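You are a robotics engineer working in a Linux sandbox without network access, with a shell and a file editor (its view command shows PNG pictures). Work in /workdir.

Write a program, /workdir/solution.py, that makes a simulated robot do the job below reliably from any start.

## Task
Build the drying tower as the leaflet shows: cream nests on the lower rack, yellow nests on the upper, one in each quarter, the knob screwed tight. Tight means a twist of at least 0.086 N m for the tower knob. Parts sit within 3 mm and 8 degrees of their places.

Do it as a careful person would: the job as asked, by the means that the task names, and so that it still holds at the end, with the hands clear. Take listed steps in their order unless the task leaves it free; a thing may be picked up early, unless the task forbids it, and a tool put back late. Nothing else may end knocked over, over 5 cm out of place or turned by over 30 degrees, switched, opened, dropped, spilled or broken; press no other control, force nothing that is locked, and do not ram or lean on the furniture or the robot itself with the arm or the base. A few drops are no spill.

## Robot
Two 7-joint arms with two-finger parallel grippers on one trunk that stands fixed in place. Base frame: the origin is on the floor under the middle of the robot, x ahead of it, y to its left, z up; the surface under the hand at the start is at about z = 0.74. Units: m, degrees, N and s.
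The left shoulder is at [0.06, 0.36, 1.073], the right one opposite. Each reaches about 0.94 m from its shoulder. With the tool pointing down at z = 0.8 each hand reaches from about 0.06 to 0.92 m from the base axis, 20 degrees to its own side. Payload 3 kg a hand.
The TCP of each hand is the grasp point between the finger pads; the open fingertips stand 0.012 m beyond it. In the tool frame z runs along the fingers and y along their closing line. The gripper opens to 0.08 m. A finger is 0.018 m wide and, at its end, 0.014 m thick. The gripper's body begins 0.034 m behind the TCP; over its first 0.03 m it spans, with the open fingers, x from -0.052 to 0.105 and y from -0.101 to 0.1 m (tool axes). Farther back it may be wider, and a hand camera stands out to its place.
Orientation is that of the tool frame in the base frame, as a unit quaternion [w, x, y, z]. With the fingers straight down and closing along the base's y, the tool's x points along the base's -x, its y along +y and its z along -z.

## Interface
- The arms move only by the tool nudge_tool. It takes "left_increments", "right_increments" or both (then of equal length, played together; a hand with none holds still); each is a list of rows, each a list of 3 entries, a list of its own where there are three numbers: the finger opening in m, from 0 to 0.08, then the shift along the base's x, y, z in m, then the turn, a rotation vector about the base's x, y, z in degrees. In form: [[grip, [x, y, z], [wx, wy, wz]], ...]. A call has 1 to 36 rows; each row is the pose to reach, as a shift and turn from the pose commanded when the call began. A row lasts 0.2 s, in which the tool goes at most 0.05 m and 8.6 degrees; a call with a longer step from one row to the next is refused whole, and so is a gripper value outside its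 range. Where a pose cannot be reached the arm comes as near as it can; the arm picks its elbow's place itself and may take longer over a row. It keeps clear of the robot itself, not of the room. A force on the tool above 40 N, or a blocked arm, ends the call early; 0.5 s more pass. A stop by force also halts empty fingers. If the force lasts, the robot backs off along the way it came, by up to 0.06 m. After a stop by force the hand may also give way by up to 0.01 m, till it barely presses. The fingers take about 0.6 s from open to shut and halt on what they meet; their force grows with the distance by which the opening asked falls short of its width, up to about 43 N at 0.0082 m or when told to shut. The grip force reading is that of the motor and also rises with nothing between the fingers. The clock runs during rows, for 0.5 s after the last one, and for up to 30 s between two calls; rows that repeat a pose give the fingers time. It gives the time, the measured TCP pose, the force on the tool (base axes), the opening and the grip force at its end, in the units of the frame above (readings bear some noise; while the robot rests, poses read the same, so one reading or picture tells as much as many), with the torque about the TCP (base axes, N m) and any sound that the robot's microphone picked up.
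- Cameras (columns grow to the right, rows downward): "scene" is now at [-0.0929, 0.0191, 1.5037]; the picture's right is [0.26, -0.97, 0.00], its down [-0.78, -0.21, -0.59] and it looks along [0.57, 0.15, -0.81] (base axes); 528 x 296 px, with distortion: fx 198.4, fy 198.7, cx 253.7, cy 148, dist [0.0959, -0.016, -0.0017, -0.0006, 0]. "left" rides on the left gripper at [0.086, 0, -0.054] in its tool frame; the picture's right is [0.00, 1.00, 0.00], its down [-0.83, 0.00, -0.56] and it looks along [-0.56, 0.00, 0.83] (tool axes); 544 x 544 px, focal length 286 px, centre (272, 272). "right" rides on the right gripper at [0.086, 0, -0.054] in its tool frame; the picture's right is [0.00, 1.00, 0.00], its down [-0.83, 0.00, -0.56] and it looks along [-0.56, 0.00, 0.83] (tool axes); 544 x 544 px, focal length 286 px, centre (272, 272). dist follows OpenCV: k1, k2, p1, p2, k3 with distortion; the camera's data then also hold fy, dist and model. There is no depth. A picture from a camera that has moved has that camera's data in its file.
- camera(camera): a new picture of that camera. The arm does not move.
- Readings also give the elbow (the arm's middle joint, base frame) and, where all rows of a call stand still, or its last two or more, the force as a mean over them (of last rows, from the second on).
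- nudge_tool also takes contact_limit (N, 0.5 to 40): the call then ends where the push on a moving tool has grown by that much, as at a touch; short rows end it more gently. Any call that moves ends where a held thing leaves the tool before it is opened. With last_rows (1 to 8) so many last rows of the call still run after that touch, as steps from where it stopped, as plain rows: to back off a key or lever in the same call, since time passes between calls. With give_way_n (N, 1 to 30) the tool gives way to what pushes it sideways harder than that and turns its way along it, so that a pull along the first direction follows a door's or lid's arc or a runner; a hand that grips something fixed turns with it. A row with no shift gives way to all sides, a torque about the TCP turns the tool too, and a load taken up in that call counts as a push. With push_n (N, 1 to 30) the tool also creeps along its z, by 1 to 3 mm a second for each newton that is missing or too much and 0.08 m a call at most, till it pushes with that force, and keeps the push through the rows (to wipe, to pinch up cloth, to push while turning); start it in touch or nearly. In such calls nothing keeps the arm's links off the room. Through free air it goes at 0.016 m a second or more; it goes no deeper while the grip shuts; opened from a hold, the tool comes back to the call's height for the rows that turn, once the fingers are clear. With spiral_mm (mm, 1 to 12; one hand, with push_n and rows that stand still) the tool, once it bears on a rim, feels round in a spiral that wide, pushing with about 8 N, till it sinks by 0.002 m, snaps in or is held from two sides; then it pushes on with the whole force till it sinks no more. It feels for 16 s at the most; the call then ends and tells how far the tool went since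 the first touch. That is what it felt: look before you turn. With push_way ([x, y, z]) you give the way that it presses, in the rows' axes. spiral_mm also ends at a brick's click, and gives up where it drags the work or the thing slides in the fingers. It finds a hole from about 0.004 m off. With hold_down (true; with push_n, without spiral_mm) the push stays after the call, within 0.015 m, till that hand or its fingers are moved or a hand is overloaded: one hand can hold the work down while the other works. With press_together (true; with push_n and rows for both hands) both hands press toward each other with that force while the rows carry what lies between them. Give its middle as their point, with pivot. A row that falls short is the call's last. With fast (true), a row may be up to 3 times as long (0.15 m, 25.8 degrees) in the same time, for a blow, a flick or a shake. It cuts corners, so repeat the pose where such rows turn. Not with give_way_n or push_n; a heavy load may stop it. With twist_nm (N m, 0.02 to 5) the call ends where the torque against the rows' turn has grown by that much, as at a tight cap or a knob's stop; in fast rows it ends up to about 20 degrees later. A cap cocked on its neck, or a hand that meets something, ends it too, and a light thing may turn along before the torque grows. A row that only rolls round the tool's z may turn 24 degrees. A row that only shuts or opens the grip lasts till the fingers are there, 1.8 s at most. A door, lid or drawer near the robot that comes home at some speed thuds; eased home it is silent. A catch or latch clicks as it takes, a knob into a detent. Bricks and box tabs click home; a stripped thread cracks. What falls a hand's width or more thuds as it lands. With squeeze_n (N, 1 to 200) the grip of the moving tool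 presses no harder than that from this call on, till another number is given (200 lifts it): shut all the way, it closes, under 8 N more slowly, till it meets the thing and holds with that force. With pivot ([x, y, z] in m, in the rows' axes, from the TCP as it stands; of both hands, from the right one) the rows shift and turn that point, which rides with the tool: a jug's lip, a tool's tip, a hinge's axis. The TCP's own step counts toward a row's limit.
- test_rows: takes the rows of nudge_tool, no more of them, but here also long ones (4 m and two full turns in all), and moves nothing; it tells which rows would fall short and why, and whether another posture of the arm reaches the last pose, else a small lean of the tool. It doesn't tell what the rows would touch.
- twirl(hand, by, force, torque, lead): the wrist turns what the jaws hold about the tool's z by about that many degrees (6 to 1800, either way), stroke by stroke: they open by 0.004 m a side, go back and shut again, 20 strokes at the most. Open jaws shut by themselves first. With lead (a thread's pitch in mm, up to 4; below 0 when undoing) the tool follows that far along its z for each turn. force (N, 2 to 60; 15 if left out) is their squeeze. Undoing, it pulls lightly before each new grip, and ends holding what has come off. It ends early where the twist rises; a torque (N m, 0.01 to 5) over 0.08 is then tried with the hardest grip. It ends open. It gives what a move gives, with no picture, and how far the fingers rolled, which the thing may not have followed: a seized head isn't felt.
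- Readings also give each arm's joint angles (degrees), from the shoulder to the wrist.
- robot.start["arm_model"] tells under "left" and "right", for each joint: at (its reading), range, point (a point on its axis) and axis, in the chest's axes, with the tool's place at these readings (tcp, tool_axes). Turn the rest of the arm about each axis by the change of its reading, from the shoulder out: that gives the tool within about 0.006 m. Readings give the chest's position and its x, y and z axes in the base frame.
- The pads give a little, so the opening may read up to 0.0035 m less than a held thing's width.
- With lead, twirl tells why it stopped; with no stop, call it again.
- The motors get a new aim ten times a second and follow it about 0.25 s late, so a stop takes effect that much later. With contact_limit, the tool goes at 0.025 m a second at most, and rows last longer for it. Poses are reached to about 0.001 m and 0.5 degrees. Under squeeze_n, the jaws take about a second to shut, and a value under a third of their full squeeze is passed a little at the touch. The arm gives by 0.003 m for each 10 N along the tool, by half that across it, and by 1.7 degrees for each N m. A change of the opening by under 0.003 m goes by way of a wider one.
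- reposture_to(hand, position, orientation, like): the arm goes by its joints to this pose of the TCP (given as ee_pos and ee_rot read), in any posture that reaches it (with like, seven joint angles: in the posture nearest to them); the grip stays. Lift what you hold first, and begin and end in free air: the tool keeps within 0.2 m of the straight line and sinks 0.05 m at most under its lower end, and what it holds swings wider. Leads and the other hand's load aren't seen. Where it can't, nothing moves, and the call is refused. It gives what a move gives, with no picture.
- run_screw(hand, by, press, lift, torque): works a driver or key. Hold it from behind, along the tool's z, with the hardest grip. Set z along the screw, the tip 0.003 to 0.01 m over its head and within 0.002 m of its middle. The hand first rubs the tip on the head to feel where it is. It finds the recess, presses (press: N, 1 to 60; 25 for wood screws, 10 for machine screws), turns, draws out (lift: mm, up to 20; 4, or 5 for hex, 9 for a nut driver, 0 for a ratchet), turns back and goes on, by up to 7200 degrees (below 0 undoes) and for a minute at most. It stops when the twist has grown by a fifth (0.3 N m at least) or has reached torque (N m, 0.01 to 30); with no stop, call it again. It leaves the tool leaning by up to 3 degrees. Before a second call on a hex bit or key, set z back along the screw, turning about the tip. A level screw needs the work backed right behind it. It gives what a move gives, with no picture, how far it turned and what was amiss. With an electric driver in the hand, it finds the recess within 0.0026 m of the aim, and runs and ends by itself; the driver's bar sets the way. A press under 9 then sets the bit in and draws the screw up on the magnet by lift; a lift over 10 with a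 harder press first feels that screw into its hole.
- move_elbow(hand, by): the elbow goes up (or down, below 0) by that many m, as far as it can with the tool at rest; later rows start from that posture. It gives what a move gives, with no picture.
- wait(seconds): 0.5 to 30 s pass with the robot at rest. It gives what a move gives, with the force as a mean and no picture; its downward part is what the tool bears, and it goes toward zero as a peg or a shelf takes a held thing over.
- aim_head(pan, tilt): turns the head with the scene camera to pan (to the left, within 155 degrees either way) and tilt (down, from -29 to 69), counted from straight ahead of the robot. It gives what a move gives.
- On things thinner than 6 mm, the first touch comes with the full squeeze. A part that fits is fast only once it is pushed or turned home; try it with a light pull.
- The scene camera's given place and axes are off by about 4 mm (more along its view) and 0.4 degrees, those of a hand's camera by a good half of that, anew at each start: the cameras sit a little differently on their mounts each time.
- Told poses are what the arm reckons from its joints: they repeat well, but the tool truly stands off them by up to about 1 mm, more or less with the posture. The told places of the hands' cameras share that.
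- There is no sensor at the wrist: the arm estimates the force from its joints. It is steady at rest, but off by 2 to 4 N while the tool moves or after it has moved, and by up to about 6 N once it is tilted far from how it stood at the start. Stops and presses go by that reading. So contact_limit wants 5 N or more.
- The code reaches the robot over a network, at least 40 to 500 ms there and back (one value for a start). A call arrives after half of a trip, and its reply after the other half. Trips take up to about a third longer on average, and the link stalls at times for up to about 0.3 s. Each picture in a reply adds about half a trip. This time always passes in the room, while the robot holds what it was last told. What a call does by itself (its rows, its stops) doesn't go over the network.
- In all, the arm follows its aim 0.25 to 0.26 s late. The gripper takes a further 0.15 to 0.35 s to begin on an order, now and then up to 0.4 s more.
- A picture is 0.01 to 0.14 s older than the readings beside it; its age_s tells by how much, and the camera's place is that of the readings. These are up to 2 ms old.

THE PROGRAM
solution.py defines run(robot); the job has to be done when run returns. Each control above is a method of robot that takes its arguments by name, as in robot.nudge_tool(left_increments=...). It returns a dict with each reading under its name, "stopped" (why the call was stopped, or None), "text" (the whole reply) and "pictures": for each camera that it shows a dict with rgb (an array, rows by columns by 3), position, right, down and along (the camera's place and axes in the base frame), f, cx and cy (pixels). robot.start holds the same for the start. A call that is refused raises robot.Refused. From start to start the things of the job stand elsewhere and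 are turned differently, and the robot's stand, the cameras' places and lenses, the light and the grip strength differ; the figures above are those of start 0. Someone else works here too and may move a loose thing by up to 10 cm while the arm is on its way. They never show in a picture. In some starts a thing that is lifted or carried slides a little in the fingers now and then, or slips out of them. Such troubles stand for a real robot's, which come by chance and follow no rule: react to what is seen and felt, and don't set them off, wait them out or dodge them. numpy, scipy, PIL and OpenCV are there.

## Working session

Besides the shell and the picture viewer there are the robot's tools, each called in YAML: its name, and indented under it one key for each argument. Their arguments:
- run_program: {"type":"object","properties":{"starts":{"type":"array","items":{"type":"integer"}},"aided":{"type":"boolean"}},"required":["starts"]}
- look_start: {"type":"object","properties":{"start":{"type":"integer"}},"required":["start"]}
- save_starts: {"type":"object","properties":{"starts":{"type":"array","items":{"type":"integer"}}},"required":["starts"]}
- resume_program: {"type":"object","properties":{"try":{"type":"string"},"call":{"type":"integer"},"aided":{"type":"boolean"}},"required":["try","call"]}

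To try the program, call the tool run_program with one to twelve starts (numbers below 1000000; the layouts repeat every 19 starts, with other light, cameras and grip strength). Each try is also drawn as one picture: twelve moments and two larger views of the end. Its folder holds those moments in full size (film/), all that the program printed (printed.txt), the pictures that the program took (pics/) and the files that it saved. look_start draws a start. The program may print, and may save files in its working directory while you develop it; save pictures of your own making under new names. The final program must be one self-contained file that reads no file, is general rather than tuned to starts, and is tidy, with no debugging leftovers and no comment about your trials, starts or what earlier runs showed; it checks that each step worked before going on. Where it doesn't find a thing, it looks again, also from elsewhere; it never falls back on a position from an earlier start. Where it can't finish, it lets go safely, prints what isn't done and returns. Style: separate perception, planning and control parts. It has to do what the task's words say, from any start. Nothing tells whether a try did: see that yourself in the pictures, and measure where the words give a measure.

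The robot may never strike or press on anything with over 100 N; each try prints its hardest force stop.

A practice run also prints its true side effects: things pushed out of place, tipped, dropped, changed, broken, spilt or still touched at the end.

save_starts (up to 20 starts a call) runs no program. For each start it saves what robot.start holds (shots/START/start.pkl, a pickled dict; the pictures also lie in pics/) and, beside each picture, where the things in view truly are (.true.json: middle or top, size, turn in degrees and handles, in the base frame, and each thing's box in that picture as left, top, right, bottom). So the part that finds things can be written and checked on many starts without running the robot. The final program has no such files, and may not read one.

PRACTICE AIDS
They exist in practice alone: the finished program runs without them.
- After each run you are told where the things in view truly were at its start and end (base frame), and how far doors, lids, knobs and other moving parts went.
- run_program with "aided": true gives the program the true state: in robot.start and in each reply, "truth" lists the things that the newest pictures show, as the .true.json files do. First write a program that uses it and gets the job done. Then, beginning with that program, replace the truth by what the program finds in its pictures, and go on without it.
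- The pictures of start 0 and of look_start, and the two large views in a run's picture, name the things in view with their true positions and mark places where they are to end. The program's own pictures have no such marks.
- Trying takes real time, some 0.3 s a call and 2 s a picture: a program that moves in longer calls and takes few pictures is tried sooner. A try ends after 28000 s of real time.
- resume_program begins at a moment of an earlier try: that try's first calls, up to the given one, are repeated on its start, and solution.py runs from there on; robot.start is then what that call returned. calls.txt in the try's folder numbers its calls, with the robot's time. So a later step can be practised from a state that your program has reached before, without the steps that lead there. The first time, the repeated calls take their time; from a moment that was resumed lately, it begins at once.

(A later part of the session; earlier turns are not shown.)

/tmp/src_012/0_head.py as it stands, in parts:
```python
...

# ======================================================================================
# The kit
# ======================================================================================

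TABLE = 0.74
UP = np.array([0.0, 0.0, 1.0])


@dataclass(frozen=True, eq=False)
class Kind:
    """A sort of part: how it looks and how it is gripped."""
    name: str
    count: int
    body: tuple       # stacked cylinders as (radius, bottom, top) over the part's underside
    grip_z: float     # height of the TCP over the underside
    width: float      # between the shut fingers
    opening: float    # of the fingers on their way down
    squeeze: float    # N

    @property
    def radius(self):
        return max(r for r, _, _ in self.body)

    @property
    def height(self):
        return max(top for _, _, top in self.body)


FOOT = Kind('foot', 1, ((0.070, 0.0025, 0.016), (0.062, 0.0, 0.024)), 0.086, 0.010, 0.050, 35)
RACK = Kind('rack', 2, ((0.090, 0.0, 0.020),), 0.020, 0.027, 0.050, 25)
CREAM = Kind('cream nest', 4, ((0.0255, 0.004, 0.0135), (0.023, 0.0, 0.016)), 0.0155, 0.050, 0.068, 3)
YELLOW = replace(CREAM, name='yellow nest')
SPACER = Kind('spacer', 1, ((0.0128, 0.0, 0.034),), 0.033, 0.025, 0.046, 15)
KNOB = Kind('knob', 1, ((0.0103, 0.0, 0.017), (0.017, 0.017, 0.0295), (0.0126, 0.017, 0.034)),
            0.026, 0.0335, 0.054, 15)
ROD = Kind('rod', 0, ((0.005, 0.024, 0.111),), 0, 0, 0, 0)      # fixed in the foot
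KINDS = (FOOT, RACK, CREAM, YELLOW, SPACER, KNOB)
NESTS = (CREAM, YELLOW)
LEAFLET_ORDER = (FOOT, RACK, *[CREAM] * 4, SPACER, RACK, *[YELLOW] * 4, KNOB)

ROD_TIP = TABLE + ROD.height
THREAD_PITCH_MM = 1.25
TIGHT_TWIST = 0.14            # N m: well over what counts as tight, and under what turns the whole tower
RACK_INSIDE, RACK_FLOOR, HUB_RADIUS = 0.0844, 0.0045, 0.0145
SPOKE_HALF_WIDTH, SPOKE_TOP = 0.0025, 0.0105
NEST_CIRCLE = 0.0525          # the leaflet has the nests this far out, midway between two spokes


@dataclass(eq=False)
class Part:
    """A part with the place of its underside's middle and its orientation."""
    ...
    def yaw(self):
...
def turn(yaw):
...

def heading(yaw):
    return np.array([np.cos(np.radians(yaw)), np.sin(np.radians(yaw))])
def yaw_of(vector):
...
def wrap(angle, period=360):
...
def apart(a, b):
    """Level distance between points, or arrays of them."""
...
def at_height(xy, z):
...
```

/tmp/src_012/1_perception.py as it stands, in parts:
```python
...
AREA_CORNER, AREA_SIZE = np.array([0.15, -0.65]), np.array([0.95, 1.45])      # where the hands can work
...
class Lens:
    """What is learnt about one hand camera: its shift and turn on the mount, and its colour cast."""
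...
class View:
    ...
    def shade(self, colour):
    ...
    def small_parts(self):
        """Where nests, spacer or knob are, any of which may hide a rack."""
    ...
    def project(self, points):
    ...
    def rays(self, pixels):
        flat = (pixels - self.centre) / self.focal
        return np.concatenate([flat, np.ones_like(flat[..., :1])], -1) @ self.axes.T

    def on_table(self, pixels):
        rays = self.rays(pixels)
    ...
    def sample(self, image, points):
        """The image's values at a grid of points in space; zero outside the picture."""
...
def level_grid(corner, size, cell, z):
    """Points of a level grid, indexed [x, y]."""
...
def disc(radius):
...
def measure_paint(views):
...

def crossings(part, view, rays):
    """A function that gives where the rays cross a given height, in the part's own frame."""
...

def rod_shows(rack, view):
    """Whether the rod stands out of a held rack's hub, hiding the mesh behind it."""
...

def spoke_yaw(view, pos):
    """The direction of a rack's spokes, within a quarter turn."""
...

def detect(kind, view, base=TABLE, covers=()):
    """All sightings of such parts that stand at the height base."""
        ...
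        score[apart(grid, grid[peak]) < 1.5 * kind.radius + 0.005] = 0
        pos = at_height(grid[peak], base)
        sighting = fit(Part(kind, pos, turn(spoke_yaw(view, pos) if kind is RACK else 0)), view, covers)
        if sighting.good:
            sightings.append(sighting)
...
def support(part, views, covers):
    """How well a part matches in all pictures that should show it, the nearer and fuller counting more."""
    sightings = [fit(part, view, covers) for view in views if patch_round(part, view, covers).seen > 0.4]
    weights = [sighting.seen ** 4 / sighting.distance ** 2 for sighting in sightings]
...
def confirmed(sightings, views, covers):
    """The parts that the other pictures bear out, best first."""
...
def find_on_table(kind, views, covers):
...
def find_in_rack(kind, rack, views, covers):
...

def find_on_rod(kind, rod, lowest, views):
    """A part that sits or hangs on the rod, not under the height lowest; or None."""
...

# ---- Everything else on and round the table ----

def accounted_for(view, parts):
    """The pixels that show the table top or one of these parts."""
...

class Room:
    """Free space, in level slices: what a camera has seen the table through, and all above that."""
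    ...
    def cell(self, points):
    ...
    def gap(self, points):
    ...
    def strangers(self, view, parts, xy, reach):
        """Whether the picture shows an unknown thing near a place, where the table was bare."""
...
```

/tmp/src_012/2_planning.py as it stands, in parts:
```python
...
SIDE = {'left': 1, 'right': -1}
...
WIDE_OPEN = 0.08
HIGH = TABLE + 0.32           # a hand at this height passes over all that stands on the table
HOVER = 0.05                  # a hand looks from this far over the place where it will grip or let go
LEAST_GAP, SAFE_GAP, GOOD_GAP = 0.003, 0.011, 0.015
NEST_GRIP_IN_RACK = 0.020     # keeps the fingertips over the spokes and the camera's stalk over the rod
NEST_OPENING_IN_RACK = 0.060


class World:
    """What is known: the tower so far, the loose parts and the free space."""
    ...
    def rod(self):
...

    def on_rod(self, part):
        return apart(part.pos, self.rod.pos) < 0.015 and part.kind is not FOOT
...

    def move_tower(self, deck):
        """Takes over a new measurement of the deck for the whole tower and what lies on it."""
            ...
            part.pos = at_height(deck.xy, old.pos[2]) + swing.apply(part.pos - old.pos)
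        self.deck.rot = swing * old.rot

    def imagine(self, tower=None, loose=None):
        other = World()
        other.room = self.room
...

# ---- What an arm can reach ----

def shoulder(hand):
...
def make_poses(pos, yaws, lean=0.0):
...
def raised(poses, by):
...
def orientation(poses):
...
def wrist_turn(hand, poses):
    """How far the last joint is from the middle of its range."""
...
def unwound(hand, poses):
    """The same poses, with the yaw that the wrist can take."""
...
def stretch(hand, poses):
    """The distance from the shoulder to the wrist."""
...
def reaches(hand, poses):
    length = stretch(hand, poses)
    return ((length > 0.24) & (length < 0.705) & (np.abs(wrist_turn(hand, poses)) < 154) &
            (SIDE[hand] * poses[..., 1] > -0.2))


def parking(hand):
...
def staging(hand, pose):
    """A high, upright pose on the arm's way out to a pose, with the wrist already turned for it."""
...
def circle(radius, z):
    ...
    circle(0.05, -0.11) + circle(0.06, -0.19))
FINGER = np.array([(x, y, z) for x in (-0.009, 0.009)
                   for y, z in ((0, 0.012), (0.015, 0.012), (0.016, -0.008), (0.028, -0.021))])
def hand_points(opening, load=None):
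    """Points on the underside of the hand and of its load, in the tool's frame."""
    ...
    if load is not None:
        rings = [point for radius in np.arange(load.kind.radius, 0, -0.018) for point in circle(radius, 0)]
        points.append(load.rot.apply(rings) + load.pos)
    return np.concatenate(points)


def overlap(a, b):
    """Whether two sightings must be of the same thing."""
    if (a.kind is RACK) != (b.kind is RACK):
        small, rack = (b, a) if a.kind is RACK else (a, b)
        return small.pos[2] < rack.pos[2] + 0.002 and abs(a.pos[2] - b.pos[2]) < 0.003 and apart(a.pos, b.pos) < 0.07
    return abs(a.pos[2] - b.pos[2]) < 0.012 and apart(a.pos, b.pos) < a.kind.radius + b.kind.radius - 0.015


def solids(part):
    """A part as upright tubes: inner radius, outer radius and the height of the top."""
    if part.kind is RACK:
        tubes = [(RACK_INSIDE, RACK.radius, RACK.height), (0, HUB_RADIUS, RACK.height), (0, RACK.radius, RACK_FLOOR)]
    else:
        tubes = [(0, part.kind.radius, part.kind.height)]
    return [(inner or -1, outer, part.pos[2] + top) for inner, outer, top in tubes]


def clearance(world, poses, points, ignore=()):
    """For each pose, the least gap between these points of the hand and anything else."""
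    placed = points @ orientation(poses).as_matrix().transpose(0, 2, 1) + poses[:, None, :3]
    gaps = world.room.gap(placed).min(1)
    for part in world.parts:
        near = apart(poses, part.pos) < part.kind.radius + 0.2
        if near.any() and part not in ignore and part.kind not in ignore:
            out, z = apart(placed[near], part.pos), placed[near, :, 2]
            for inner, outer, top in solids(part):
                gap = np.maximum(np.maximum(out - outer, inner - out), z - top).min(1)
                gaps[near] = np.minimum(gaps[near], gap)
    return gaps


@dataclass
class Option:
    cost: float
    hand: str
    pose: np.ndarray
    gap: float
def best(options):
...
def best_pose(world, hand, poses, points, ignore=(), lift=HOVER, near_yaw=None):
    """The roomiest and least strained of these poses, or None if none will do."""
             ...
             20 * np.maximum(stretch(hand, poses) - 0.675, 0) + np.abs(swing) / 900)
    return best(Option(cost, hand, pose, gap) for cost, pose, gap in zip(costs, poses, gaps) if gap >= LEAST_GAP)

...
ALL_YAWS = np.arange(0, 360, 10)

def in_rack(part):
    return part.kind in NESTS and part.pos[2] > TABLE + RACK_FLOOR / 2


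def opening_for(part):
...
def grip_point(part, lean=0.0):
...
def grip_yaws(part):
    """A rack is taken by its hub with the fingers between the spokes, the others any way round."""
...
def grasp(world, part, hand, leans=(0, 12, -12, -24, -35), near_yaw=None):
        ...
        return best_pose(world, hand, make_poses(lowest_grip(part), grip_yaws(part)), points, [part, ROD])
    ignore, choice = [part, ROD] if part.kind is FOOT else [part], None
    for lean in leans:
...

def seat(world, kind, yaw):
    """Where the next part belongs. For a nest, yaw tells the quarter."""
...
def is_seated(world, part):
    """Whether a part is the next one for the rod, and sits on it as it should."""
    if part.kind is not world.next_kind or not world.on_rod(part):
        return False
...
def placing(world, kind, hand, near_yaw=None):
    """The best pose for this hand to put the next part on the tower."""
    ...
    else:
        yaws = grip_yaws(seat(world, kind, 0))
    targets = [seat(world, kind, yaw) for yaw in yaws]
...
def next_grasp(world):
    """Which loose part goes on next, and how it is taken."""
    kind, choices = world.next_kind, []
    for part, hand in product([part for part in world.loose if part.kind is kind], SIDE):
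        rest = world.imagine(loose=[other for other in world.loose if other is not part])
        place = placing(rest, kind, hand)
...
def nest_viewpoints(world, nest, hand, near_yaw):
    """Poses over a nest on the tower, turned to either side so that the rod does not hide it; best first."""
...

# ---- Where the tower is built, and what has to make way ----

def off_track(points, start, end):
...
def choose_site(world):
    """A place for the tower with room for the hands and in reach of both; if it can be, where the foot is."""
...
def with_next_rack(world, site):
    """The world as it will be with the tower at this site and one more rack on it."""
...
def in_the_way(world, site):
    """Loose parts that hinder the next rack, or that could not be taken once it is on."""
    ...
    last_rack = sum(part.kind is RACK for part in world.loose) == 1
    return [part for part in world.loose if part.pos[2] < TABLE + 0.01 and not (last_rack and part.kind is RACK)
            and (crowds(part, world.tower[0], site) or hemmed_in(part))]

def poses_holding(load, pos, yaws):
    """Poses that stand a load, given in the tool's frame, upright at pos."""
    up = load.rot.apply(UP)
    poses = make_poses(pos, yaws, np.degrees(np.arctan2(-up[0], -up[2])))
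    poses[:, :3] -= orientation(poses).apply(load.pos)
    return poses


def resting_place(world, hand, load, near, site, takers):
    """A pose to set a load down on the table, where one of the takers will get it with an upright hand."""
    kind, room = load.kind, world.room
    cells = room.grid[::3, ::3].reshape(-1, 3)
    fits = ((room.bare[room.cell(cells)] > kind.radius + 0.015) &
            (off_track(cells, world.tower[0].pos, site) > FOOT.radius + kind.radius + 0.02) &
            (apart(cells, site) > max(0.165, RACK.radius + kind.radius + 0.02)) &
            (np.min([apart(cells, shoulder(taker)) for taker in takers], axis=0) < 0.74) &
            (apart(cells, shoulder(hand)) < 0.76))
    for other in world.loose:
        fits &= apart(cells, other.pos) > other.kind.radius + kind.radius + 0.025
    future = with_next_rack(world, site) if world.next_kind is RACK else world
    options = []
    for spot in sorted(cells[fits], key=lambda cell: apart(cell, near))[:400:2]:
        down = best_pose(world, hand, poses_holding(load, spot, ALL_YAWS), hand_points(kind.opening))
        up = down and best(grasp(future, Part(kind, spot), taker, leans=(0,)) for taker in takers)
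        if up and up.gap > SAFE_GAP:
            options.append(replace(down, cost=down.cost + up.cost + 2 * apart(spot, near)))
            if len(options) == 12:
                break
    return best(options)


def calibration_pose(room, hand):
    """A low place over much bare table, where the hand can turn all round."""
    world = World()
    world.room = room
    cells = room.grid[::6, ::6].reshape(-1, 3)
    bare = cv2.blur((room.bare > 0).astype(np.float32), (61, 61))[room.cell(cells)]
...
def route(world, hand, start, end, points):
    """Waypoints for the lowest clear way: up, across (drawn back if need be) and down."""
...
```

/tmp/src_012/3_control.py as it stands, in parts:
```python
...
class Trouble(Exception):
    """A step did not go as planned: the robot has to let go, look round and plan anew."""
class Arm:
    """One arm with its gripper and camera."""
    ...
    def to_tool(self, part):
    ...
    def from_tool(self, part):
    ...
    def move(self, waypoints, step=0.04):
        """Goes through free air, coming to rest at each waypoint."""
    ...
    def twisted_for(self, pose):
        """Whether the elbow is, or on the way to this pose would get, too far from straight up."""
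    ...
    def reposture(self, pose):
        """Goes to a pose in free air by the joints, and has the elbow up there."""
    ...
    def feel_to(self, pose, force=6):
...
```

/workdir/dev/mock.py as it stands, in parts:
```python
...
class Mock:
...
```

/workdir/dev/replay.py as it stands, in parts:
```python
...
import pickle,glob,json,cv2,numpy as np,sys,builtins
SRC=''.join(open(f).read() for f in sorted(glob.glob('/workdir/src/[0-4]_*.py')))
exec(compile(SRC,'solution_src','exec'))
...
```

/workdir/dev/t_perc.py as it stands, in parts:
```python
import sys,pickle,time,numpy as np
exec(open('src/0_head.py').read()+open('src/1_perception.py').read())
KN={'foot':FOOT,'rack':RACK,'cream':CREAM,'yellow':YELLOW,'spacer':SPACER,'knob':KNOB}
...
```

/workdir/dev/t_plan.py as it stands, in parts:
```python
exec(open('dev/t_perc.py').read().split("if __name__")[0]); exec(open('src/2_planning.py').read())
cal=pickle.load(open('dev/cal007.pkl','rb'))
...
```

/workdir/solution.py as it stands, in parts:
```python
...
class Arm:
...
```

```bash
cd /workdir && python3 - <<'E'
def sub(path, old, new, count=1):
    s=open(path).read(); assert s.count(old)>=1, (path, old); open(path,'w').write(s.replace(old,new,count))
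def between(path, a, b, new):
    s=open(path).read(); i=s.index(a); j=s.index(b,i) if b else len(s); open(path,'w').write(s[:i]+new+s[j:])
H,V='src/0_head.py','src/1_perception.py'
sub(H,'''    @property
    def tilt(self):
        return np.degrees(np.arccos(np.clip(self.rot.apply(UP)[2], -1, 1)))
''','''    @property
    def axis(self):
        return self.rot.apply(UP)

    @property
    def middle(self):
        return self.pos + self.axis * self.kind.height / 2

    @property
    def tilt(self):
        return np.degrees(np.arccos(np.clip(self.axis[2], -1, 1)))

    @property
    def span(self):
        """The heights of its lowest and highest points."""
        sin, cos = np.hypot(*self.axis[:2]), self.axis[2]
        rims = [self.pos[2] + z * cos + side * radius * sin
                for radius, *ends in self.kind.body for z in ends for side in (-1, 1)]
        return min(rims), max(rims)
''')
sub(H,'''def heading(yaw):''','''def tip(yaw, tilt):
    """Tips the upright by tilt toward the heading yaw."""
    return Rotation.from_euler('ZY', [yaw, tilt], degrees=True)


def heading(yaw):''')
sub(V,'''        flat = (pixels - self.centre) / self.focal
        return np.concatenate([flat, np.ones_like(flat[..., :1])], -1) @ self.axes.T
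''','''        flat = (pixels - self.centre) / self.focal
        rays = np.concatenate([flat, np.ones_like(flat[..., :1])], -1) @ self.axes.T
        return rays / np.linalg.norm(rays, axis=-1, keepdims=True)
''')
between(V,'def crossings(','@dataclass\nclass Patch','''def in_frame_of(part, view, rays):
    axes = part.rot.as_matrix()
    return (view.origin - part.pos) @ axes, rays @ axes


def off_cylinder(origin, rays, radius, bottom, top):
    """By how much each ray misses a cylinder round the z axis; negative where it hits."""
    (x, y, z), (dx, dy, dz) = origin - UP * (bottom + top) / 2, rays.T
    sin, cos = np.hypot(dx, dy) + 1e-9, np.abs(dz) + 1e-9
    across = np.abs(x * dy - y * dx) / sin
    along = np.abs(z * sin - (x * dx + y * dy) * dz / sin) - sin * (top - bottom) / 2
    off_rim = np.hypot(np.maximum(along, 0) / cos, across) - radius
    off_end = np.maximum(across - radius, along - cos * np.sqrt(np.maximum(radius ** 2 - across ** 2, 0)))
    return np.where(np.abs(off_rim) < np.abs(off_end), off_rim, off_end)


def off_body(part, view, rays):
    origin, rays = in_frame_of(part, view, rays)
    return np.min([off_cylinder(origin, rays, *cylinder) for cylinder in part.kind.body], axis=0)


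def off_colour(part, view, rays):
    """By how much each ray misses what is seen of the part in its own colour."""
    if part.kind is not RACK:
        return off_body(part, view, rays)
    origin, rays = in_frame_of(part, view, rays)
    slope = rays[:, :2] / np.minimum(rays[:, 2:], -1e-6)
    floor, spokes, rim = (origin[:2] + slope * (z - origin[2]) for z in (RACK_FLOOR, SPOKE_TOP, RACK.height))
    off_spokes = np.maximum(np.minimum(floor, spokes), -np.maximum(floor, spokes)).min(1) - SPOKE_HALF_WIDTH
    return np.max([np.hypot(*floor.T) - RACK_INSIDE, np.hypot(*rim.T) - RACK_INSIDE,
                   -off_cylinder(origin, rays, HUB_RADIUS, RACK_FLOOR, RACK.height), -off_spokes], axis=0)


''')
between(V,'@dataclass\nclass Patch','def rod_shows','''@dataclass
class Patch:
    """The usable pixels round a part in one picture."""
    view: View
    rays: np.ndarray
    colour: np.ndarray
    table: np.ndarray
    seen: float       # share of the part that is in the picture and not hidden

    def near_outline(self, part, reach):
        near = np.flatnonzero(np.abs(off_colour(part, self.view, self.rays)) < reach)
        near = near[::len(near) // 3000 + 1]
        return Patch(self.view, self.rays[near], self.colour[near], self.table[near], self.seen)

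    def misfit(self, part, blur):
        return 0.5 - 0.5 * np.tanh(off_colour(part, self.view, self.rays) / blur) - self.colour

    def rate(self, part, edge):
        """The part's match, share seen and share of table round it."""
        off, outline = off_colour(part, self.view, self.rays), off_body(part, self.view, self.rays)
        inside, outside = (off < -edge) & (off > -0.008), (off > edge) & (off < 0.004 + edge)
        return (share(self.colour, inside) - share(self.colour, outside), self.seen,
                share(self.table, (outline > 0.003) & (outline < 0.012)))


def share(values, where):
    return values[where].mean() if where.any() else 0.0


def patch_round(part, view, covers):
    reach = part.kind.radius + 0.015
    box = part.rot.apply(list(product((-reach, reach), (-reach, reach), (-0.01, part.kind.height + 0.01)))) + part.pos
    corners = np.clip(view.project(box), -300, 850)
    low, high = corners.min(0).astype(int), corners.max(0).astype(int) + 1
    step = max(1, int(np.sqrt(np.prod(high - low) / 15000)))
    pixels = np.mgrid[low[0]:high[0]:step, low[1]:high[1]:step].reshape(2, -1).T
    rays = view.rays(pixels)
    inside = np.clip(pixels, 0, np.array(view.clear.shape[::-1]) - 1)
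    index = inside[:, 1], inside[:, 0]
    usable = (inside == pixels).all(1) & view.clear[index]
    for cover in covers:
        usable &= off_body(cover, view, rays) > 0.002
    body = off_body(part, view, rays) < 0
    seen = (body & usable).sum() / max(body.sum(), 1)
    if part.kind is RACK:
        usable &= ~view.small_parts()[index]
    return Patch(view, rays[usable], view.shade(part.kind)[index][usable], view.shade('table')[index][usable], seen)


@dataclass
class Sighting:
    part: Part
    match: float      # 1 where the colour fills the outline and ends at it
    seen: float
    on_table: float   # share of table top round the outline
    distance: float

    @property
    def good(self):
        return self.match > 0.72 and self.seen > 0.3

    def bears_out(self, part, within):
        """Whether a part that was expected is there."""
        return self.match > 0.5 and self.seen > 0.2 and np.linalg.norm(self.part.pos - part.pos) < within


def quality(sighting):
    return sighting.match + 0.3 * sighting.seen - 0.3 * sighting.distance


# The ways in which a guess may be off, as rows of a likely shift and turn in the base frame.
MOVES = np.diag([0.01, 0.01, 0.01, 0.15, 0.15, 0.15])
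UP_AND_DOWN = MOVES[[2]]


def level_moves(kind):
    return MOVES[[0, 1, 5] if kind is RACK else [0, 1]]


def moved(part, change):
    rot = Rotation.from_rotvec(change[3:]) * part.rot
    return Part(part.kind, part.middle + change[:3] - rot.apply(UP) * part.kind.height / 2, rot)


def fit(part, *views, covers=(), moves=None):
    """Moves a guess till its outline fits the pictures. Covers are parts that may hide it."""
    moves = level_moves(part.kind) if moves is None else moves
    guess, amounts = part, np.zeros(len(moves))
    distance = max(np.linalg.norm(part.pos - view.origin) for view in views)
    pixel = distance / views[0].focal
    for blur in (0.003, 0.0015, max(0.0005, pixel)):
        patches = [patch_round(part, view, covers) for view in views]
        edges = [patch.near_outline(part, 4 * blur) for patch in patches]
        if min(len(edge.rays) for edge in edges) < 30:
            return Sighting(part, 0, 0, 0, distance)

        def residuals(amounts):
            trial = moved(guess, amounts @ moves)
            return np.concatenate([edge.misfit(trial, blur) for edge in edges] + [0.5 * amounts])

        amounts = least_squares(residuals, amounts, loss='soft_l1', f_scale=0.3, xtol=1e-3, max_nfev=15).x
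        part = moved(guess, amounts @ moves)
    return Sighting(part, *np.mean([patch.rate(part, max(0.001, pixel)) for patch in patches], axis=0), distance)


''')
between(V,'def spoke_yaw','def detect','''def with_spokes(part, view):
    """A rack turned about its axis so that its spokes lie as in the picture; any other part as it is."""
    if part.kind is not RACK:
        return part
    angles, radii = np.meshgrid(np.radians(np.arange(360)), np.arange(0.022, 0.07, 0.002))
    ring = np.dstack([radii * np.cos(angles), radii * np.sin(angles), np.full_like(radii, 0.007)])
    ring = part.pos + ring @ part.rot.as_matrix().T
    wood = view.sample((1 - view.shade(RACK)) * view.clear * ~view.small_parts(), ring).reshape(-1, 90).sum(0)
    return replace(part, rot=part.rot * turn(np.argmax(sum(np.roll(wood, k) for k in range(-3, 4)))))


''')
sub(V,'''        pos = at_height(grid[peak], base)
        sighting = fit(Part(kind, pos, turn(spoke_yaw(view, pos) if kind is RACK else 0)), view, covers)
''','''        sighting = fit(with_spokes(Part(kind, at_height(grid[peak], base)), view), view, covers=covers)
''')
sub(V,"[fit(part, view, covers) for view","[fit(part, view, covers=covers) for view")
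between(V,'def find_on_rod','# ---- Everything else','''# ---- Parts that have fallen, and may lie any way up on anything ----

def colour_votes(kind, views, known, corner, size, cell):
    """Points in space, with how much the pictures show there of a part's colour that the known parts do not explain."""
    grids = [level_grid(corner, size, cell, TABLE + z) for z in np.arange(0.01, 0.14, 2 * cell)]
    kernel = disc(0.6 * kind.radius / cell).astype(np.float32)
    votes, voters = np.zeros((2, len(grids), *grids[0].shape[:2]), np.float32)
    for view in views:
        colour = view.shade(kind) * view.clear * ~hidden_by([part for part in known if part.kind is kind], view)
        for level, grid in enumerate(grids):
            votes[level] += cv2.filter2D(view.sample(colour, grid), -1, kernel / kernel.sum())
            voters[level] += view.sample(view.clear, grid)
    return np.reshape(grids, (-1, 3)), (votes / (voters + 0.5)).ravel()


def centre_of_votes(points, votes, reach):
    peak = np.argmax(votes)
    near = (np.linalg.norm(points - points[peak], axis=1) < reach) & (votes > 0.85 * votes[peak])
    return points[near].mean(0)


def likely_spots(kind, views, known, room):
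    """Where a missing part may be, within the room that was free while no part was missing."""
    points, votes = colour_votes(kind, views, known, AREA_CORNER, AREA_SIZE, 0.005)
    votes, spots = votes * (room.gap(points) > 0.005), []
    while len(spots) < 3 and votes.max() > 0.35:
        spots.append(centre_of_votes(points, votes, kind.radius + 0.02))
        votes[apart(points, spots[-1]) < kind.radius + 0.03] = 0
    return spots


def find_any_way_up(kind, spot, views, known):
    """The part near a spot, from close pictures that one hand took; or None."""
    points, votes = colour_votes(kind, views, known, spot[:2] - 0.03, (0.06, 0.06), 0.003)
    votes *= np.abs(points[:, 2] - spot[2]) < 0.04
    if votes.max() < 0.3:
        return None
    middle = spot if kind is RACK else centre_of_votes(points, votes, 0.04)
    tilts = {RACK: (20,), KNOB: (45, 90, 135)}.get(kind, (45, 90))
    rots = [tip(0, 0), tip(0, 180 if kind is KNOB else 0)] + [tip(*way) for way in product(range(0, 360, 60), tilts)]
    covers = [part for part in known if part.kind in (kind, ROD) and apart(part.pos, middle) > 0.012]
    sightings = []
    for rot in rots:
        guess = with_spokes(Part(kind, middle - rot.apply(UP) * kind.height / 2, rot), views[0])
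        sightings.append(fit(guess, *views, covers=covers, moves=MOVES))
    found = max(sightings, key=lambda sighting: sighting.match).part
    if found.axis[2] < 0 and kind is not KNOB:      # the others are alike at both ends
        found = Part(kind, found.pos + found.axis * kind.height, found.rot * tip(0, 180))
    sighting = fit(with_spokes(found, views[0]), *views, covers=covers, moves=MOVES)
    if sighting.part.tilt < (3 if kind is RACK else 12):
        upright = Part(kind, sighting.part.middle - UP * kind.height / 2, turn(sighting.part.yaw))
        sighting = fit(upright, *views, covers=covers, moves=np.vstack([level_moves(kind), UP_AND_DOWN]))
    return sighting.part if sighting.match > 0.55 else None


''')
between(V,'def accounted_for','class Room','''def hidden_by(parts, view):
    """The pixels that these parts cover, with a margin."""
    pixels = np.indices(view.clear.shape)[::-1, ::2, ::2].reshape(2, -1).T
    rays = view.rays(pixels)
    hidden = np.zeros(len(rays), np.uint8)
    for part in parts:
        hidden |= off_body(part, view, rays) < 0.006
    size = view.clear.shape[::-1]
    return cv2.resize(hidden.reshape(size[1] // 2, -1), size, interpolation=cv2.INTER_NEAREST) > 0


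def accounted_for(view, parts):
    """The pixels that show the table top or one of these parts."""
    return (hidden_by(parts, view) | (view.shade('table') > 0.5)) & view.clear


''')
E
cat > dev/t_newfit.py <<'E'
"""Replays runs with their own source and repeats each of the job's fits with the present perception."""
import sys,inspect
exec(open('/workdir/dev/replay.py').read())
rows=[]; KN={k.name:k for k in KINDS+(ROD,)}
for f in sys.argv[2:]:
    R=Replay('/workdir/runs/'+f); G={}; exec(open(f'/workdir/runs/{f}/solution.py').read().split('# ---------------- development')[0],G); G['print']=lambda *a:None
    old=G['fit']; look=G['Arm'].look; cv=lambda p:Part(KN[p.kind.name],p.pos.copy(),p.rot)
    def lk(self):
        v=look(self); v.call=R.i; v.hand=self.hand; return v
    def both(part,view,*a,**k):
        s=old(part,view,*a,**k); fr=sys._getframe(1); who=fr.f_code.co_name
        if who not in ('detect','support','<listcomp>','find_on_rod'):
            v=R.view(view.call,{view.hand:Lens(view.lens.mount,view.lens.paint)}); k.update(zip(('covers','moves'),a))
            n=fit(cv(part),v,covers=[cv(c) for c in k.get('covers',())],moves=k.get('moves'))
            T=[t for t in true_parts(v.truth) if t.kind.name==part.kind.name]; t=min(T,key=lambda t:np.linalg.norm(t.pos-part.pos)).pos if T else np.full(3,np.nan)
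            rows.append((f,view.call,who+str(fr.f_lineno%1000),part.kind.name,s.match,n.match,s.seen,n.seen,s.part.pos-t,n.part.pos-t,part.pos-t,part.pos[2],yaw_of(part.pos-v.origin)))
        return s
    G['fit']=both; G['Arm'].look=lk
    try: G['run'](R)
    except End: pass
pickle.dump(rows,open(sys.argv[1],'wb'))
E
export OMP_NUM_THREADS=1 OPENBLAS_NUM_THREADS=1; (timeout 570 python3 dev/t_newfit.py /tmp/b1.pkl 012_start1 012_start3 012_start7 012_start11 012_start9 >/tmp/o1 2>&1 &) ; timeout 570 python3 dev/t_newfit.py /tmp/b2.pkl 012_start13 012_start16 012_start18 012_start17; cat /tmp/o1
```

```text
(no output)
```

```bash
cd /workdir && sleep 45; cat > /tmp/r.py <<'E'
import pickle,numpy as np,collections
from scipy.spatial.transform import Rotation
np.set_printoptions(legacy='1.25',suppress=True,linewidth=200)
r=pickle.load(open('/tmp/b1.pkl','rb'))+pickle.load(open('/tmp/b2.pkl','rb'))
g=collections.defaultdict(list)
for x in r: g[x[2],x[3],np.linalg.norm(x[10])>.015].append(x)
for k in sorted(g):
    X=g[k]; A=np.array([x[4:8] for x in X]); loc=lambda j:np.array([Rotation.from_euler('z',-x[12],degrees=True).apply(x[j]) for x in X])*1000
    o,n=loc(8),loc(9)
    print(k,len(X),'old min %.2f'%A[:,0].min(),'new',np.sort(A[:,1])[:3].round(2),'max %.2f'%A[:,1].max(),'seen %.2f'%A[:,3].min(),'| old',np.nanmean(o,0).round(1),np.nanstd(o,0).round(2),'new',np.nanmean(n,0).round(1),np.nanstd(n,0).round(2))
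E
python3 /tmp/r.py
```

```text
('check_load280', 'cream nest', False) 37 old min 0.33 new [0.46 0.65 0.67] max 1.00 seen 0.52 | old [ 0.3 -0.  -0.1] [0.82 0.4  1.2 ] new [ 0.3 -0.  -0.1] [0.82 0.4  1.14]
('check_load280', 'knob', False) 11 old min 0.77 new [0.82 0.82 0.83] max 0.98 seen 0.73 | old [ 0.5  0.3 -0.2] [0.59 0.46 0.4 ] new [ 0.5  0.3 -0.2] [0.59 0.46 0.4 ]
('check_load280', 'rack', False) 18 old min 0.93 new [0.93 0.95 0.97] max 1.00 seen 0.51 | old [0.  0.1 0.4] [0.6  0.46 0.35] new [0.  0.1 0.4] [0.6  0.46 0.33]
('check_load280', 'spacer', False) 11 old min 0.66 new [0.72 0.88 0.9 ] max 0.98 seen 0.69 | old [ 0.4  0.2 -0.9] [2.26 0.42 1.82] new [ 0.4  0.2 -0.8] [2.26 0.42 1.84]
('check_load280', 'yellow nest', False) 34 old min 0.73 new [0.77 0.77 0.81] max 1.00 seen 0.80 | old [ 0.2  0.1 -0.3] [0.89 0.56 0.6 ] new [ 0.2  0.1 -0.3] [0.89 0.56 0.6 ]
('inspect_nest401', 'cream nest', False) 90 old min 0.82 new [0.82 0.85 0.87] max 1.00 seen 1.00 | old [0.4 0.1 0.5] [1.09 0.9  0.  ] new [0.4 0.1 0.5] [1.09 0.89 0.  ]
('inspect_nest401', 'yellow nest', False) 71 old min 0.77 new [0.76 0.77 0.78] max 0.99 seen 1.00 | old [ 0.1 -0.1  0.5] [0.79 0.93 0.  ] new [ 0.1 -0.1  0.5] [0.79 0.93 0.  ]
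('locate_tower272', 'foot', False) 11 old min 0.25 new [-0.13 -0.12 -0.1 ] max 1.00 seen 0.90 | old [27.6  0.1 -0.5] [45.4  0.8  0. ] new [ 7.7  0.7 -0.5] [13.02  0.92  0.  ]
('locate_tower272', 'foot', True) 2 old min 0.98 new [0.98 1.  ] max 1.00 seen 0.55 | old [ 0.3  0.5 -0.5] [0.08 0.   0.  ] new [ 0.3  0.6 -0.5] [0.12 0.03 0.  ]
('locate_tower272', 'rack', False) 261 old min 0.87 new [0.87 0.87 0.87] max 0.99 seen 0.43 | old [ 0.2 -0.   0. ] [0.82 0.86 0.  ] new [0.2 0.  0. ] [0.82 0.85 0.  ]
('reach_for295', 'cream nest', False) 44 old min 0.71 new [0.73 0.73 0.73] max 1.00 seen 0.35 | old [ 0.1 -0.1  0.1] [0.92 0.9  0.18] new [ 0.1 -0.1  0.1] [0.92 0.87 0.18]
('reach_for295', 'foot', False) 1 old min 0.94 new [0.94] max 0.94 seen 1.00 | old [ 0.8 -1.3 -0.5] [0. 0. 0.] new [ 0.7 -1.3 -0.5] [0. 0. 0.]
('reach_for295', 'foot', True) 1 old min 0.98 new [0.97] max 0.97 seen 1.00 | old [-1.1  0.2 -0.5] [0. 0. 0.] new [-1.   0.2 -0.5] [0. 0. 0.]
('reach_for295', 'knob', False) 12 old min 0.78 new [0.78 0.8  0.94] max 1.00 seen 0.79 | old [ 0.7  0.5 -0.2] [0.92 0.8  0.65] new [ 0.7  0.5 -0.2] [0.92 0.81 0.65]
('reach_for295', 'rack', False) 18 old min 0.98 new [0.97 0.98 0.98] max 1.00 seen 0.75 | old [-0.1  0.3  0. ] [0.49 0.57 0.  ] new [-0.1  0.3  0. ] [0.49 0.55 0.  ]
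('reach_for295', 'rack', True) 1 old min 0.45 new [0.46] max 0.46 seen 0.71 | old [-0.8  0.6  0. ] [0. 0. 0.] new [-0.7  1.4  0. ] [0. 0. 0.]
('reach_for295', 'spacer', False) 10 old min 0.85 new [0.86 0.95 0.96] max 0.98 seen 1.00 | old [-0.2  0.   0. ] [0.55 0.48 0.  ] new [-0.2  0.   0. ] [0.54 0.48 0.  ]
('reach_for295', 'yellow nest', False) 36 old min 0.55 new [0.57 0.58 0.85] max 1.00 seen 1.00 | old [ 0.3 -0.1  0.1] [1.39 0.82 0.17] new [ 0.3 -0.1  0.1] [1.38 0.82 0.17]
('reach_for305', 'cream nest', False) 37 old min 0.67 new [0.61 0.77 0.79] max 1.00 seen 0.31 | old [0.1 0.1 0. ] [1.   0.85 0.14] new [0.1 0.1 0. ] [0.98 0.85 0.14]
('reach_for305', 'foot', False) 1 old min 0.95 new [0.94] max 0.94 seen 0.99 | old [ 0.7 -1.3 -0.5] [0. 0. 0.] new [ 0.7 -1.3 -0.5] [0. 0. 0.]
('reach_for305', 'knob', False) 12 old min 0.69 new [0.72 0.74 0.82] max 1.00 seen 0.81 | old [ 0.7  0.4 -0.2] [1.41 0.62 0.65] new [ 0.7  0.4 -0.2] [1.41 0.62 0.65]
('reach_for305', 'rack', False) 18 old min 0.87 new [0.87 0.93 0.93] max 0.99 seen 0.55 | old [-0.3  0.3  0. ] [0.53 0.58 0.  ] new [-0.3  0.3  0. ] [0.55 0.6  0.  ]
('reach_for305', 'spacer', False) 10 old min 0.80 new [0.84 0.93 0.96] max 0.98 seen 1.00 | old [-0.3  0.   0. ] [0.86 0.44 0.  ] new [-0.3  0.   0. ] [0.84 0.43 0.  ]
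('reach_for305', 'yellow nest', False) 34 old min 0.69 new [0.69 0.7  0.81] max 1.00 seen 0.94 | old [-0.2 -0.1  0. ] [0.91 0.77 0.14] new [-0.2 -0.1  0. ] [0.9  0.78 0.14]
('set_down338', 'cream nest', False) 2 old min 0.91 new [0.92 0.98] max 0.98 seen 1.00 | old [-0.6  0.6  0. ] [0.14 0.72 0.  ] new [-0.6  0.6  0. ] [0.13 0.72 0.  ]
('set_down338', 'knob', False) 3 old min 0.94 new [0.95 0.95 0.96] max 0.96 seen 1.00 | old [0.  0.3 0. ] [0.33 0.83 0.  ] new [0.  0.3 0. ] [0.34 0.83 0.  ]
('set_down338', 'rack', False) 2 old min 0.98 new [0.98 0.98] max 0.98 seen 0.75 | old [ 0.2 -0.3  0. ] [0.07 0.29 0.  ] new [ 0.3 -0.3  0. ] [0.17 0.37 0.  ]
('set_down338', 'spacer', False) 3 old min 0.88 new [0.89 0.95 0.97] max 0.97 seen 1.00 | old [-1.5 -0.1  1.3] [2.13 0.74 1.89] new [-1.5 -0.1  1.3] [2.13 0.74 1.89]
('set_down338', 'yellow nest', False) 3 old min 0.98 new [0.99 1.   1.  ] max 1.00 seen 1.00 | old [0.8 0.3 0. ] [1.06 0.34 0.  ] new [0.8 0.3 0. ] [1.05 0.34 0.  ]
('slide_on434', 'rack', False) 16 old min 0.94 new [0.93 0.99 0.99] max 1.00 seen 0.89 | old [-0.1  0.6  0.5] [0.58 0.64 0.35] new [-0.2  0.6  0.5] [0.56 0.65 0.35]
('slide_on434', 'spacer', False) 7 old min 0.70 new [0.7  0.73 0.73] max 0.81 seen 1.00 | old [-0.3 -0.1 -1. ] [0.84 0.94 1.09] new [-0.3 -0.1 -1. ] [0.84 0.94 1.09]
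('tighten453', 'knob', False) 9 old min 0.69 new [0.69 0.71 0.71] max 0.81 seen 1.00 | old [0.6 0.2 0.4] [0.88 1.   0.61] new [0.6 0.2 0.4] [0.88 1.   0.59]
```

```bash
cd /workdir && cat > dev/ed.py <<'E'
def sub(path, old, new, count=1):
    s=open(path).read(); assert s.count(old)>=1, (path, old); open(path,'w').write(s.replace(old,new,count))
def between(path, a, b, new):
    s=open(path).read(); i=s.index(a); j=s.index(b,i) if b else len(s); open(path,'w').write(s[:i]+new+s[j:])
H,V,P,C,J=('/workdir/src/'+n for n in ('0_head.py','1_perception.py','2_planning.py','3_control.py','4_job.py'))
E
python3 - <<'E'
exec(open('/workdir/dev/ed.py').read())
sub(H,'''    @property
    def span(self):''','''    @property
    def askew(self):
        return self.tilt > 2

    @property
    def span(self):''')
sub(P,'''NEST_OPENING_IN_RACK = 0.060
''','''NEST_OPENING_IN_RACK = 0.060
FALLEN_GRIP = 0.0245          # along a fallen part's axis: high enough for the hand to lean over as it stands it up
LEAN_RANGE = (-56, 22)        # beyond these the hand or its camera meets the table
''')
between(P,'class World:','    @property\n    def rod','''@dataclass
class World:
    """What is known."""
    tower: list = field(default_factory=list)
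    loose: list = field(default_factory=list)
    room: Room = None
    open_room: Room = None                            # the room as it was when last no part was lost
    setbacks: list = field(default_factory=list)      # hands and poses at which something went wrong

''')
between(P,'    def on_rod(self','    def move_tower','''    @property
    def lost(self):
        """The kinds of part that are neither on the tower nor known to lie anywhere."""
        return [kind for kind in KINDS if self.missing.count(kind) > sum(part.kind is kind for part in self.loose)]

    def admit(self, parts):
        for part in parts:
            if part.kind in self.lost and not any(overlap(part, other) for other in self.loose + self.tower):
                self.loose.append(part)

    def add_to_tower(self, part):
        """Counts a part as done; one on the rod is taken to sit exactly in its place."""
        self.loose = [other for other in self.loose if other is not part]
        self.tower.append(part if part.kind in NESTS else replace(seat(self, part.kind), rot=part.rot))

    def on_rod(self, part):
        return apart(part.middle, self.rod.pos) < 0.015 and part.kind is not FOOT

    def on_deck(self, part):
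        return apart(part.middle, self.rod.pos) < RACK_INSIDE and part.span[0] > self.deck.pos[2] + 0.001

''')
between(P,'    def imagine(','# ---- What an arm','\n')
sub(P,"        self.deck.rot = swing * old.rot\n\n\n","        self.deck.rot = swing * old.rot\n\n\n")
s=open(P).read().replace('world.imagine(','replace(world, '); open(P,'w').write(s)
sub(P,'''    world = World()
    world.room = room
''','''    world = World(room=room)
''')
sub(P,'''    length = stretch(hand, poses)
    return ((length > 0.24) & (length < 0.705) & (np.abs(wrist_turn(hand, poses)) < 154) &
            (SIDE[hand] * poses[..., 1] > -0.2))
''','''    length, most_turn = stretch(hand, poses), np.where(np.abs(poses[..., 4]) > 40, 100, 154)
    return ((length > 0.24) & (length < 0.705) & (np.abs(wrist_turn(hand, poses)) < most_turn) &
            (SIDE[hand] * poses[..., 1] > -0.2))
''')
sub(P,'''FINGER = np.array(''','''WRIST = np.array(circle(0.14, -0.24))      # counts only for a hand that leans far over
FINGER = np.array(''')
sub(P,'''        rings = [point for radius in np.arange(load.kind.radius, 0, -0.018) for point in circle(radius, 0)]
        points.append(load.rot.apply(rings) + load.pos)
''','''        rings = [point for radius in np.arange(load.kind.radius, 0, -0.018) for point in circle(radius, 0)]
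        points.append(load.rot.apply(rings + circle(load.kind.radius, load.kind.height)) + load.pos)
''')
between(P,'def overlap(','@dataclass\nclass Option','''def overlap(a, b):
    """Whether two sightings must be of the same thing."""
    level = apart(a.middle, b.middle)
    if (a.kind is RACK) != (b.kind is RACK):
        return abs(a.span[0] - b.span[0]) < 0.002 and level < 0.07
    return abs(a.middle[2] - b.middle[2]) < 0.012 and level < a.kind.radius + b.kind.radius - 0.015


def solids(part):
    """A part as upright tubes round its middle: inner radius, outer radius and the height of the top."""
    if part.askew:
        return [(-1, np.hypot(part.kind.radius, part.kind.height / 2), part.span[1])]
    if part.kind is RACK:
        tubes = [(RACK_INSIDE, RACK.radius, RACK.height), (-1, HUB_RADIUS, RACK.height), (-1, RACK.radius, RACK_FLOOR)]
    else:
        tubes = [(-1, part.kind.radius, part.kind.height)]
    return [(inner, outer, part.pos[2] + top) for inner, outer, top in tubes]


def clearance(world, poses, points, ignore=()):
    """For each pose, the least gap between these points of the hand and anything else."""
    if np.abs(poses[:, 4]).min() > 40:
        points = np.concatenate([points, WRIST])
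    placed = points @ orientation(poses).as_matrix().transpose(0, 2, 1) + poses[:, None, :3]
    gaps = np.where(placed[..., 2] < TABLE + 0.002, -1, world.room.gap(placed)).min(1)
    for part in world.parts:
        near = apart(poses, part.pos) < part.kind.radius + 0.3
        if near.any() and part not in ignore and part.kind not in ignore:
            out, z = apart(placed[near], part.middle), placed[near, :, 2]
            for inner, outer, top in solids(part):
                gap = np.maximum(np.maximum(out - outer, inner - out), z - top).min(1)
                gaps[near] = np.minimum(gaps[near], gap)
    return gaps


''')
sub(P,'''    return best(Option(cost, hand, pose, gap)''','''    for failed in (pose for side, pose in world.setbacks if side == hand):
        costs += (apart(poses, failed) < 0.03) & (np.abs(wrap(poses[:, 3] - failed[3])) < 50)
    return best(Option(cost, hand, pose, gap)''')
sub(P,'''def in_rack(part):
    return part.kind in NESTS and part.pos[2] > TABLE + RACK_FLOOR / 2
''','''def stands_on_table(part):
    return not part.askew and part.pos[2] < TABLE + RACK_FLOOR / 2


def in_rack(part):
    return part.kind in NESTS and not stands_on_table(part)
''')
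sub(P,'''    ignore, choice = [part, ROD]''','''    if part.askew:
        return righting_grasp(world, part, hand)
    ignore, choice = [part, ROD]''')
sub(P,'''def seat(world, kind, yaw):''','''def upright_lean(axis):
    """The lean at which a load stands upright, from its axis in the tool's frame."""
    return np.degrees(np.arctan2(-axis[0], -axis[2]))


def righting_grasp(world, part, hand):
    """A grasp of a fallen part from which the hand can best lean over to stand it up."""
    yaws = np.r_[yaw_of(part.axis) + np.array([0, 180]), grip_yaws(part)[::1 if part.kind is RACK else 3]]
    point = part.pos + part.axis * (part.kind.grip_z if part.kind in NESTS else FALLEN_GRIP)
    if part.tilt > 135:
        point = point + UP * 0.008
    options = []
    for yaw, lean in product(yaws, (22, 12, 0, -12, -24, -35)):
        lowest = part.span[0] + 0.0155 + 0.008 * abs(np.sin(np.radians(lean)))
        poses = make_poses(at_height(point, max(point[2], lowest)), [yaw], lean)
        axis = orientation(poses[0]).inv().apply(part.axis)
        needed = upright_lean(axis)
        if abs(axis[1]) < 0.15 and (part.kind is not RACK or abs(needed) < 16):
            option = best_pose(world, hand, poses, hand_points(opening_for(part)), [part])
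            tilt_left = abs(needed - np.clip(needed, *LEAN_RANGE))
            over_spoke = part.kind is RACK and abs(wrap(yaw - part.yaw, 90)) < 25
            options.append(option and replace(option, cost=option.cost + tilt_left / 8 + over_spoke))
    return best(options)


def seat(world, kind, yaw=0):''')
sub(P,"grip_yaws(seat(world, kind, 0))","grip_yaws(seat(world, kind))")
sub(P,'''    if part.kind is not world.next_kind or not world.on_rod(part):''','''    if part.kind is not world.next_kind or part.askew or not world.on_rod(part):''')
sub(P,"[part for part in world.loose if part.kind is kind], SIDE)","[part for part in world.loose if part.kind is kind and not part.askew], SIDE)")
sub(P,'''# ---- Where the tower is built, and what has to make way ----
''','''def close_viewpoints(world, kind, spot, hand):
    """Two poses over a spot, well turned from each other; or none."""
    points = hand_points(WIDE_OPEN)
    for rise, lean in product(np.array([0.045, 0.09, 0.14]) + kind.radius, (0, -24)):
        first = best_pose(world, hand, make_poses(spot + UP * rise, ALL_YAWS, lean), points, lift=0)
        for swing in (90, 55) if first else ():
            poses = make_poses(spot + UP * rise, first.pose[3] + np.array([-swing, swing]), lean)
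            second = best_pose(world, hand, poses, points, lift=0, near_yaw=first.pose[3])
            if second:
                return [replace(first, cost=first.cost + 20 * rise), second]
    return []


# ---- Where the tower is built, and what has to make way ----

def settled(world, part):
    """An upright part put exactly on the table or rack that it was measured to be about on."""
    floors = [TABLE] + [rack.pos[2] + RACK_FLOOR for rack in world.parts
                        if rack.kind is RACK and apart(rack.pos, part.pos) < RACK_INSIDE]
    floor = min(floors, key=lambda z: abs(z - part.pos[2]))
    rests = not part.askew and abs(floor - part.pos[2]) < 0.004
    return replace(part, pos=at_height(part.pos, floor)) if rests else part


def astray(world):
    """Loose parts that neither stand on the table nor are near their place on the tower; highest first."""
    def near_place(part):
        if part.kind is KNOB:
            return world.on_rod(part) and world.next_kind is KNOB
        return part.kind is world.deck_colour and world.on_deck(part)

    parts = [part for part in world.loose if part.askew or not (stands_on_table(part) or near_place(part))]
    return sorted(parts, key=lambda part: -part.span[1])

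''')
sub(P,"if part.pos[2] < TABLE + 0.01 and not (last_rack","if stands_on_table(part) and not (last_rack")
between(P,'def poses_holding','def calibration_pose','''def poses_holding(load, pos, yaws):
    """Poses that stand a load, given in the tool's frame, at pos: upright, or as nearly as the hand can lean."""
    poses = make_poses(pos, yaws, np.clip(upright_lean(load.axis), *LEAN_RANGE))
    poses[:, :3] -= orientation(poses).apply(load.pos)
    return raised(poses, -Part(load.kind, np.zeros(3), orientation(poses[0]) * load.rot).span[0])


def resting_place(world, hand, load, near, site, takers, taken=()):
    """A pose to set a load down on the table, where one of the takers will get it with an upright hand."""
    kind, room = load.kind, world.room
    cells = room.grid[::3, ::3].reshape(-1, 3)
    leaning = abs(upright_lean(load.axis)) > 40
    fits = ((room.bare[room.cell(cells)] > kind.radius + (0.04 if leaning else 0.015)) &
            (off_track(cells, world.tower[0].pos, site) > FOOT.radius + kind.radius + 0.02) &
            (apart(cells, site) > max(0.165, RACK.radius + kind.radius + 0.02)) &
            (np.min([apart(cells, shoulder(taker)) for taker in takers], axis=0) < 0.74) &
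            (apart(cells, shoulder(hand)) < 0.76))
    for spot, radius in [(other.middle, other.kind.radius) for other in world.loose] + [(spot, 0.03) for spot in taken]:
        fits &= apart(cells, spot) > radius + kind.radius + 0.025
    future = with_next_rack(world, site) if world.next_kind is RACK else world
    options, spare = [], []
    for spot in sorted(cells[fits], key=lambda cell: apart(cell, near))[::2]:
        down = best_pose(world, hand, poses_holding(load, spot, ALL_YAWS), hand_points(kind.opening))
        up = down and best(grasp(future, Part(kind, spot), taker, leans=(0,)) for taker in takers)
        spare.append(down)
        if up and up.gap > SAFE_GAP:
            options.append(replace(down, cost=down.cost + up.cost + 2 * apart(spot, near)))
            if len(options) == 12:
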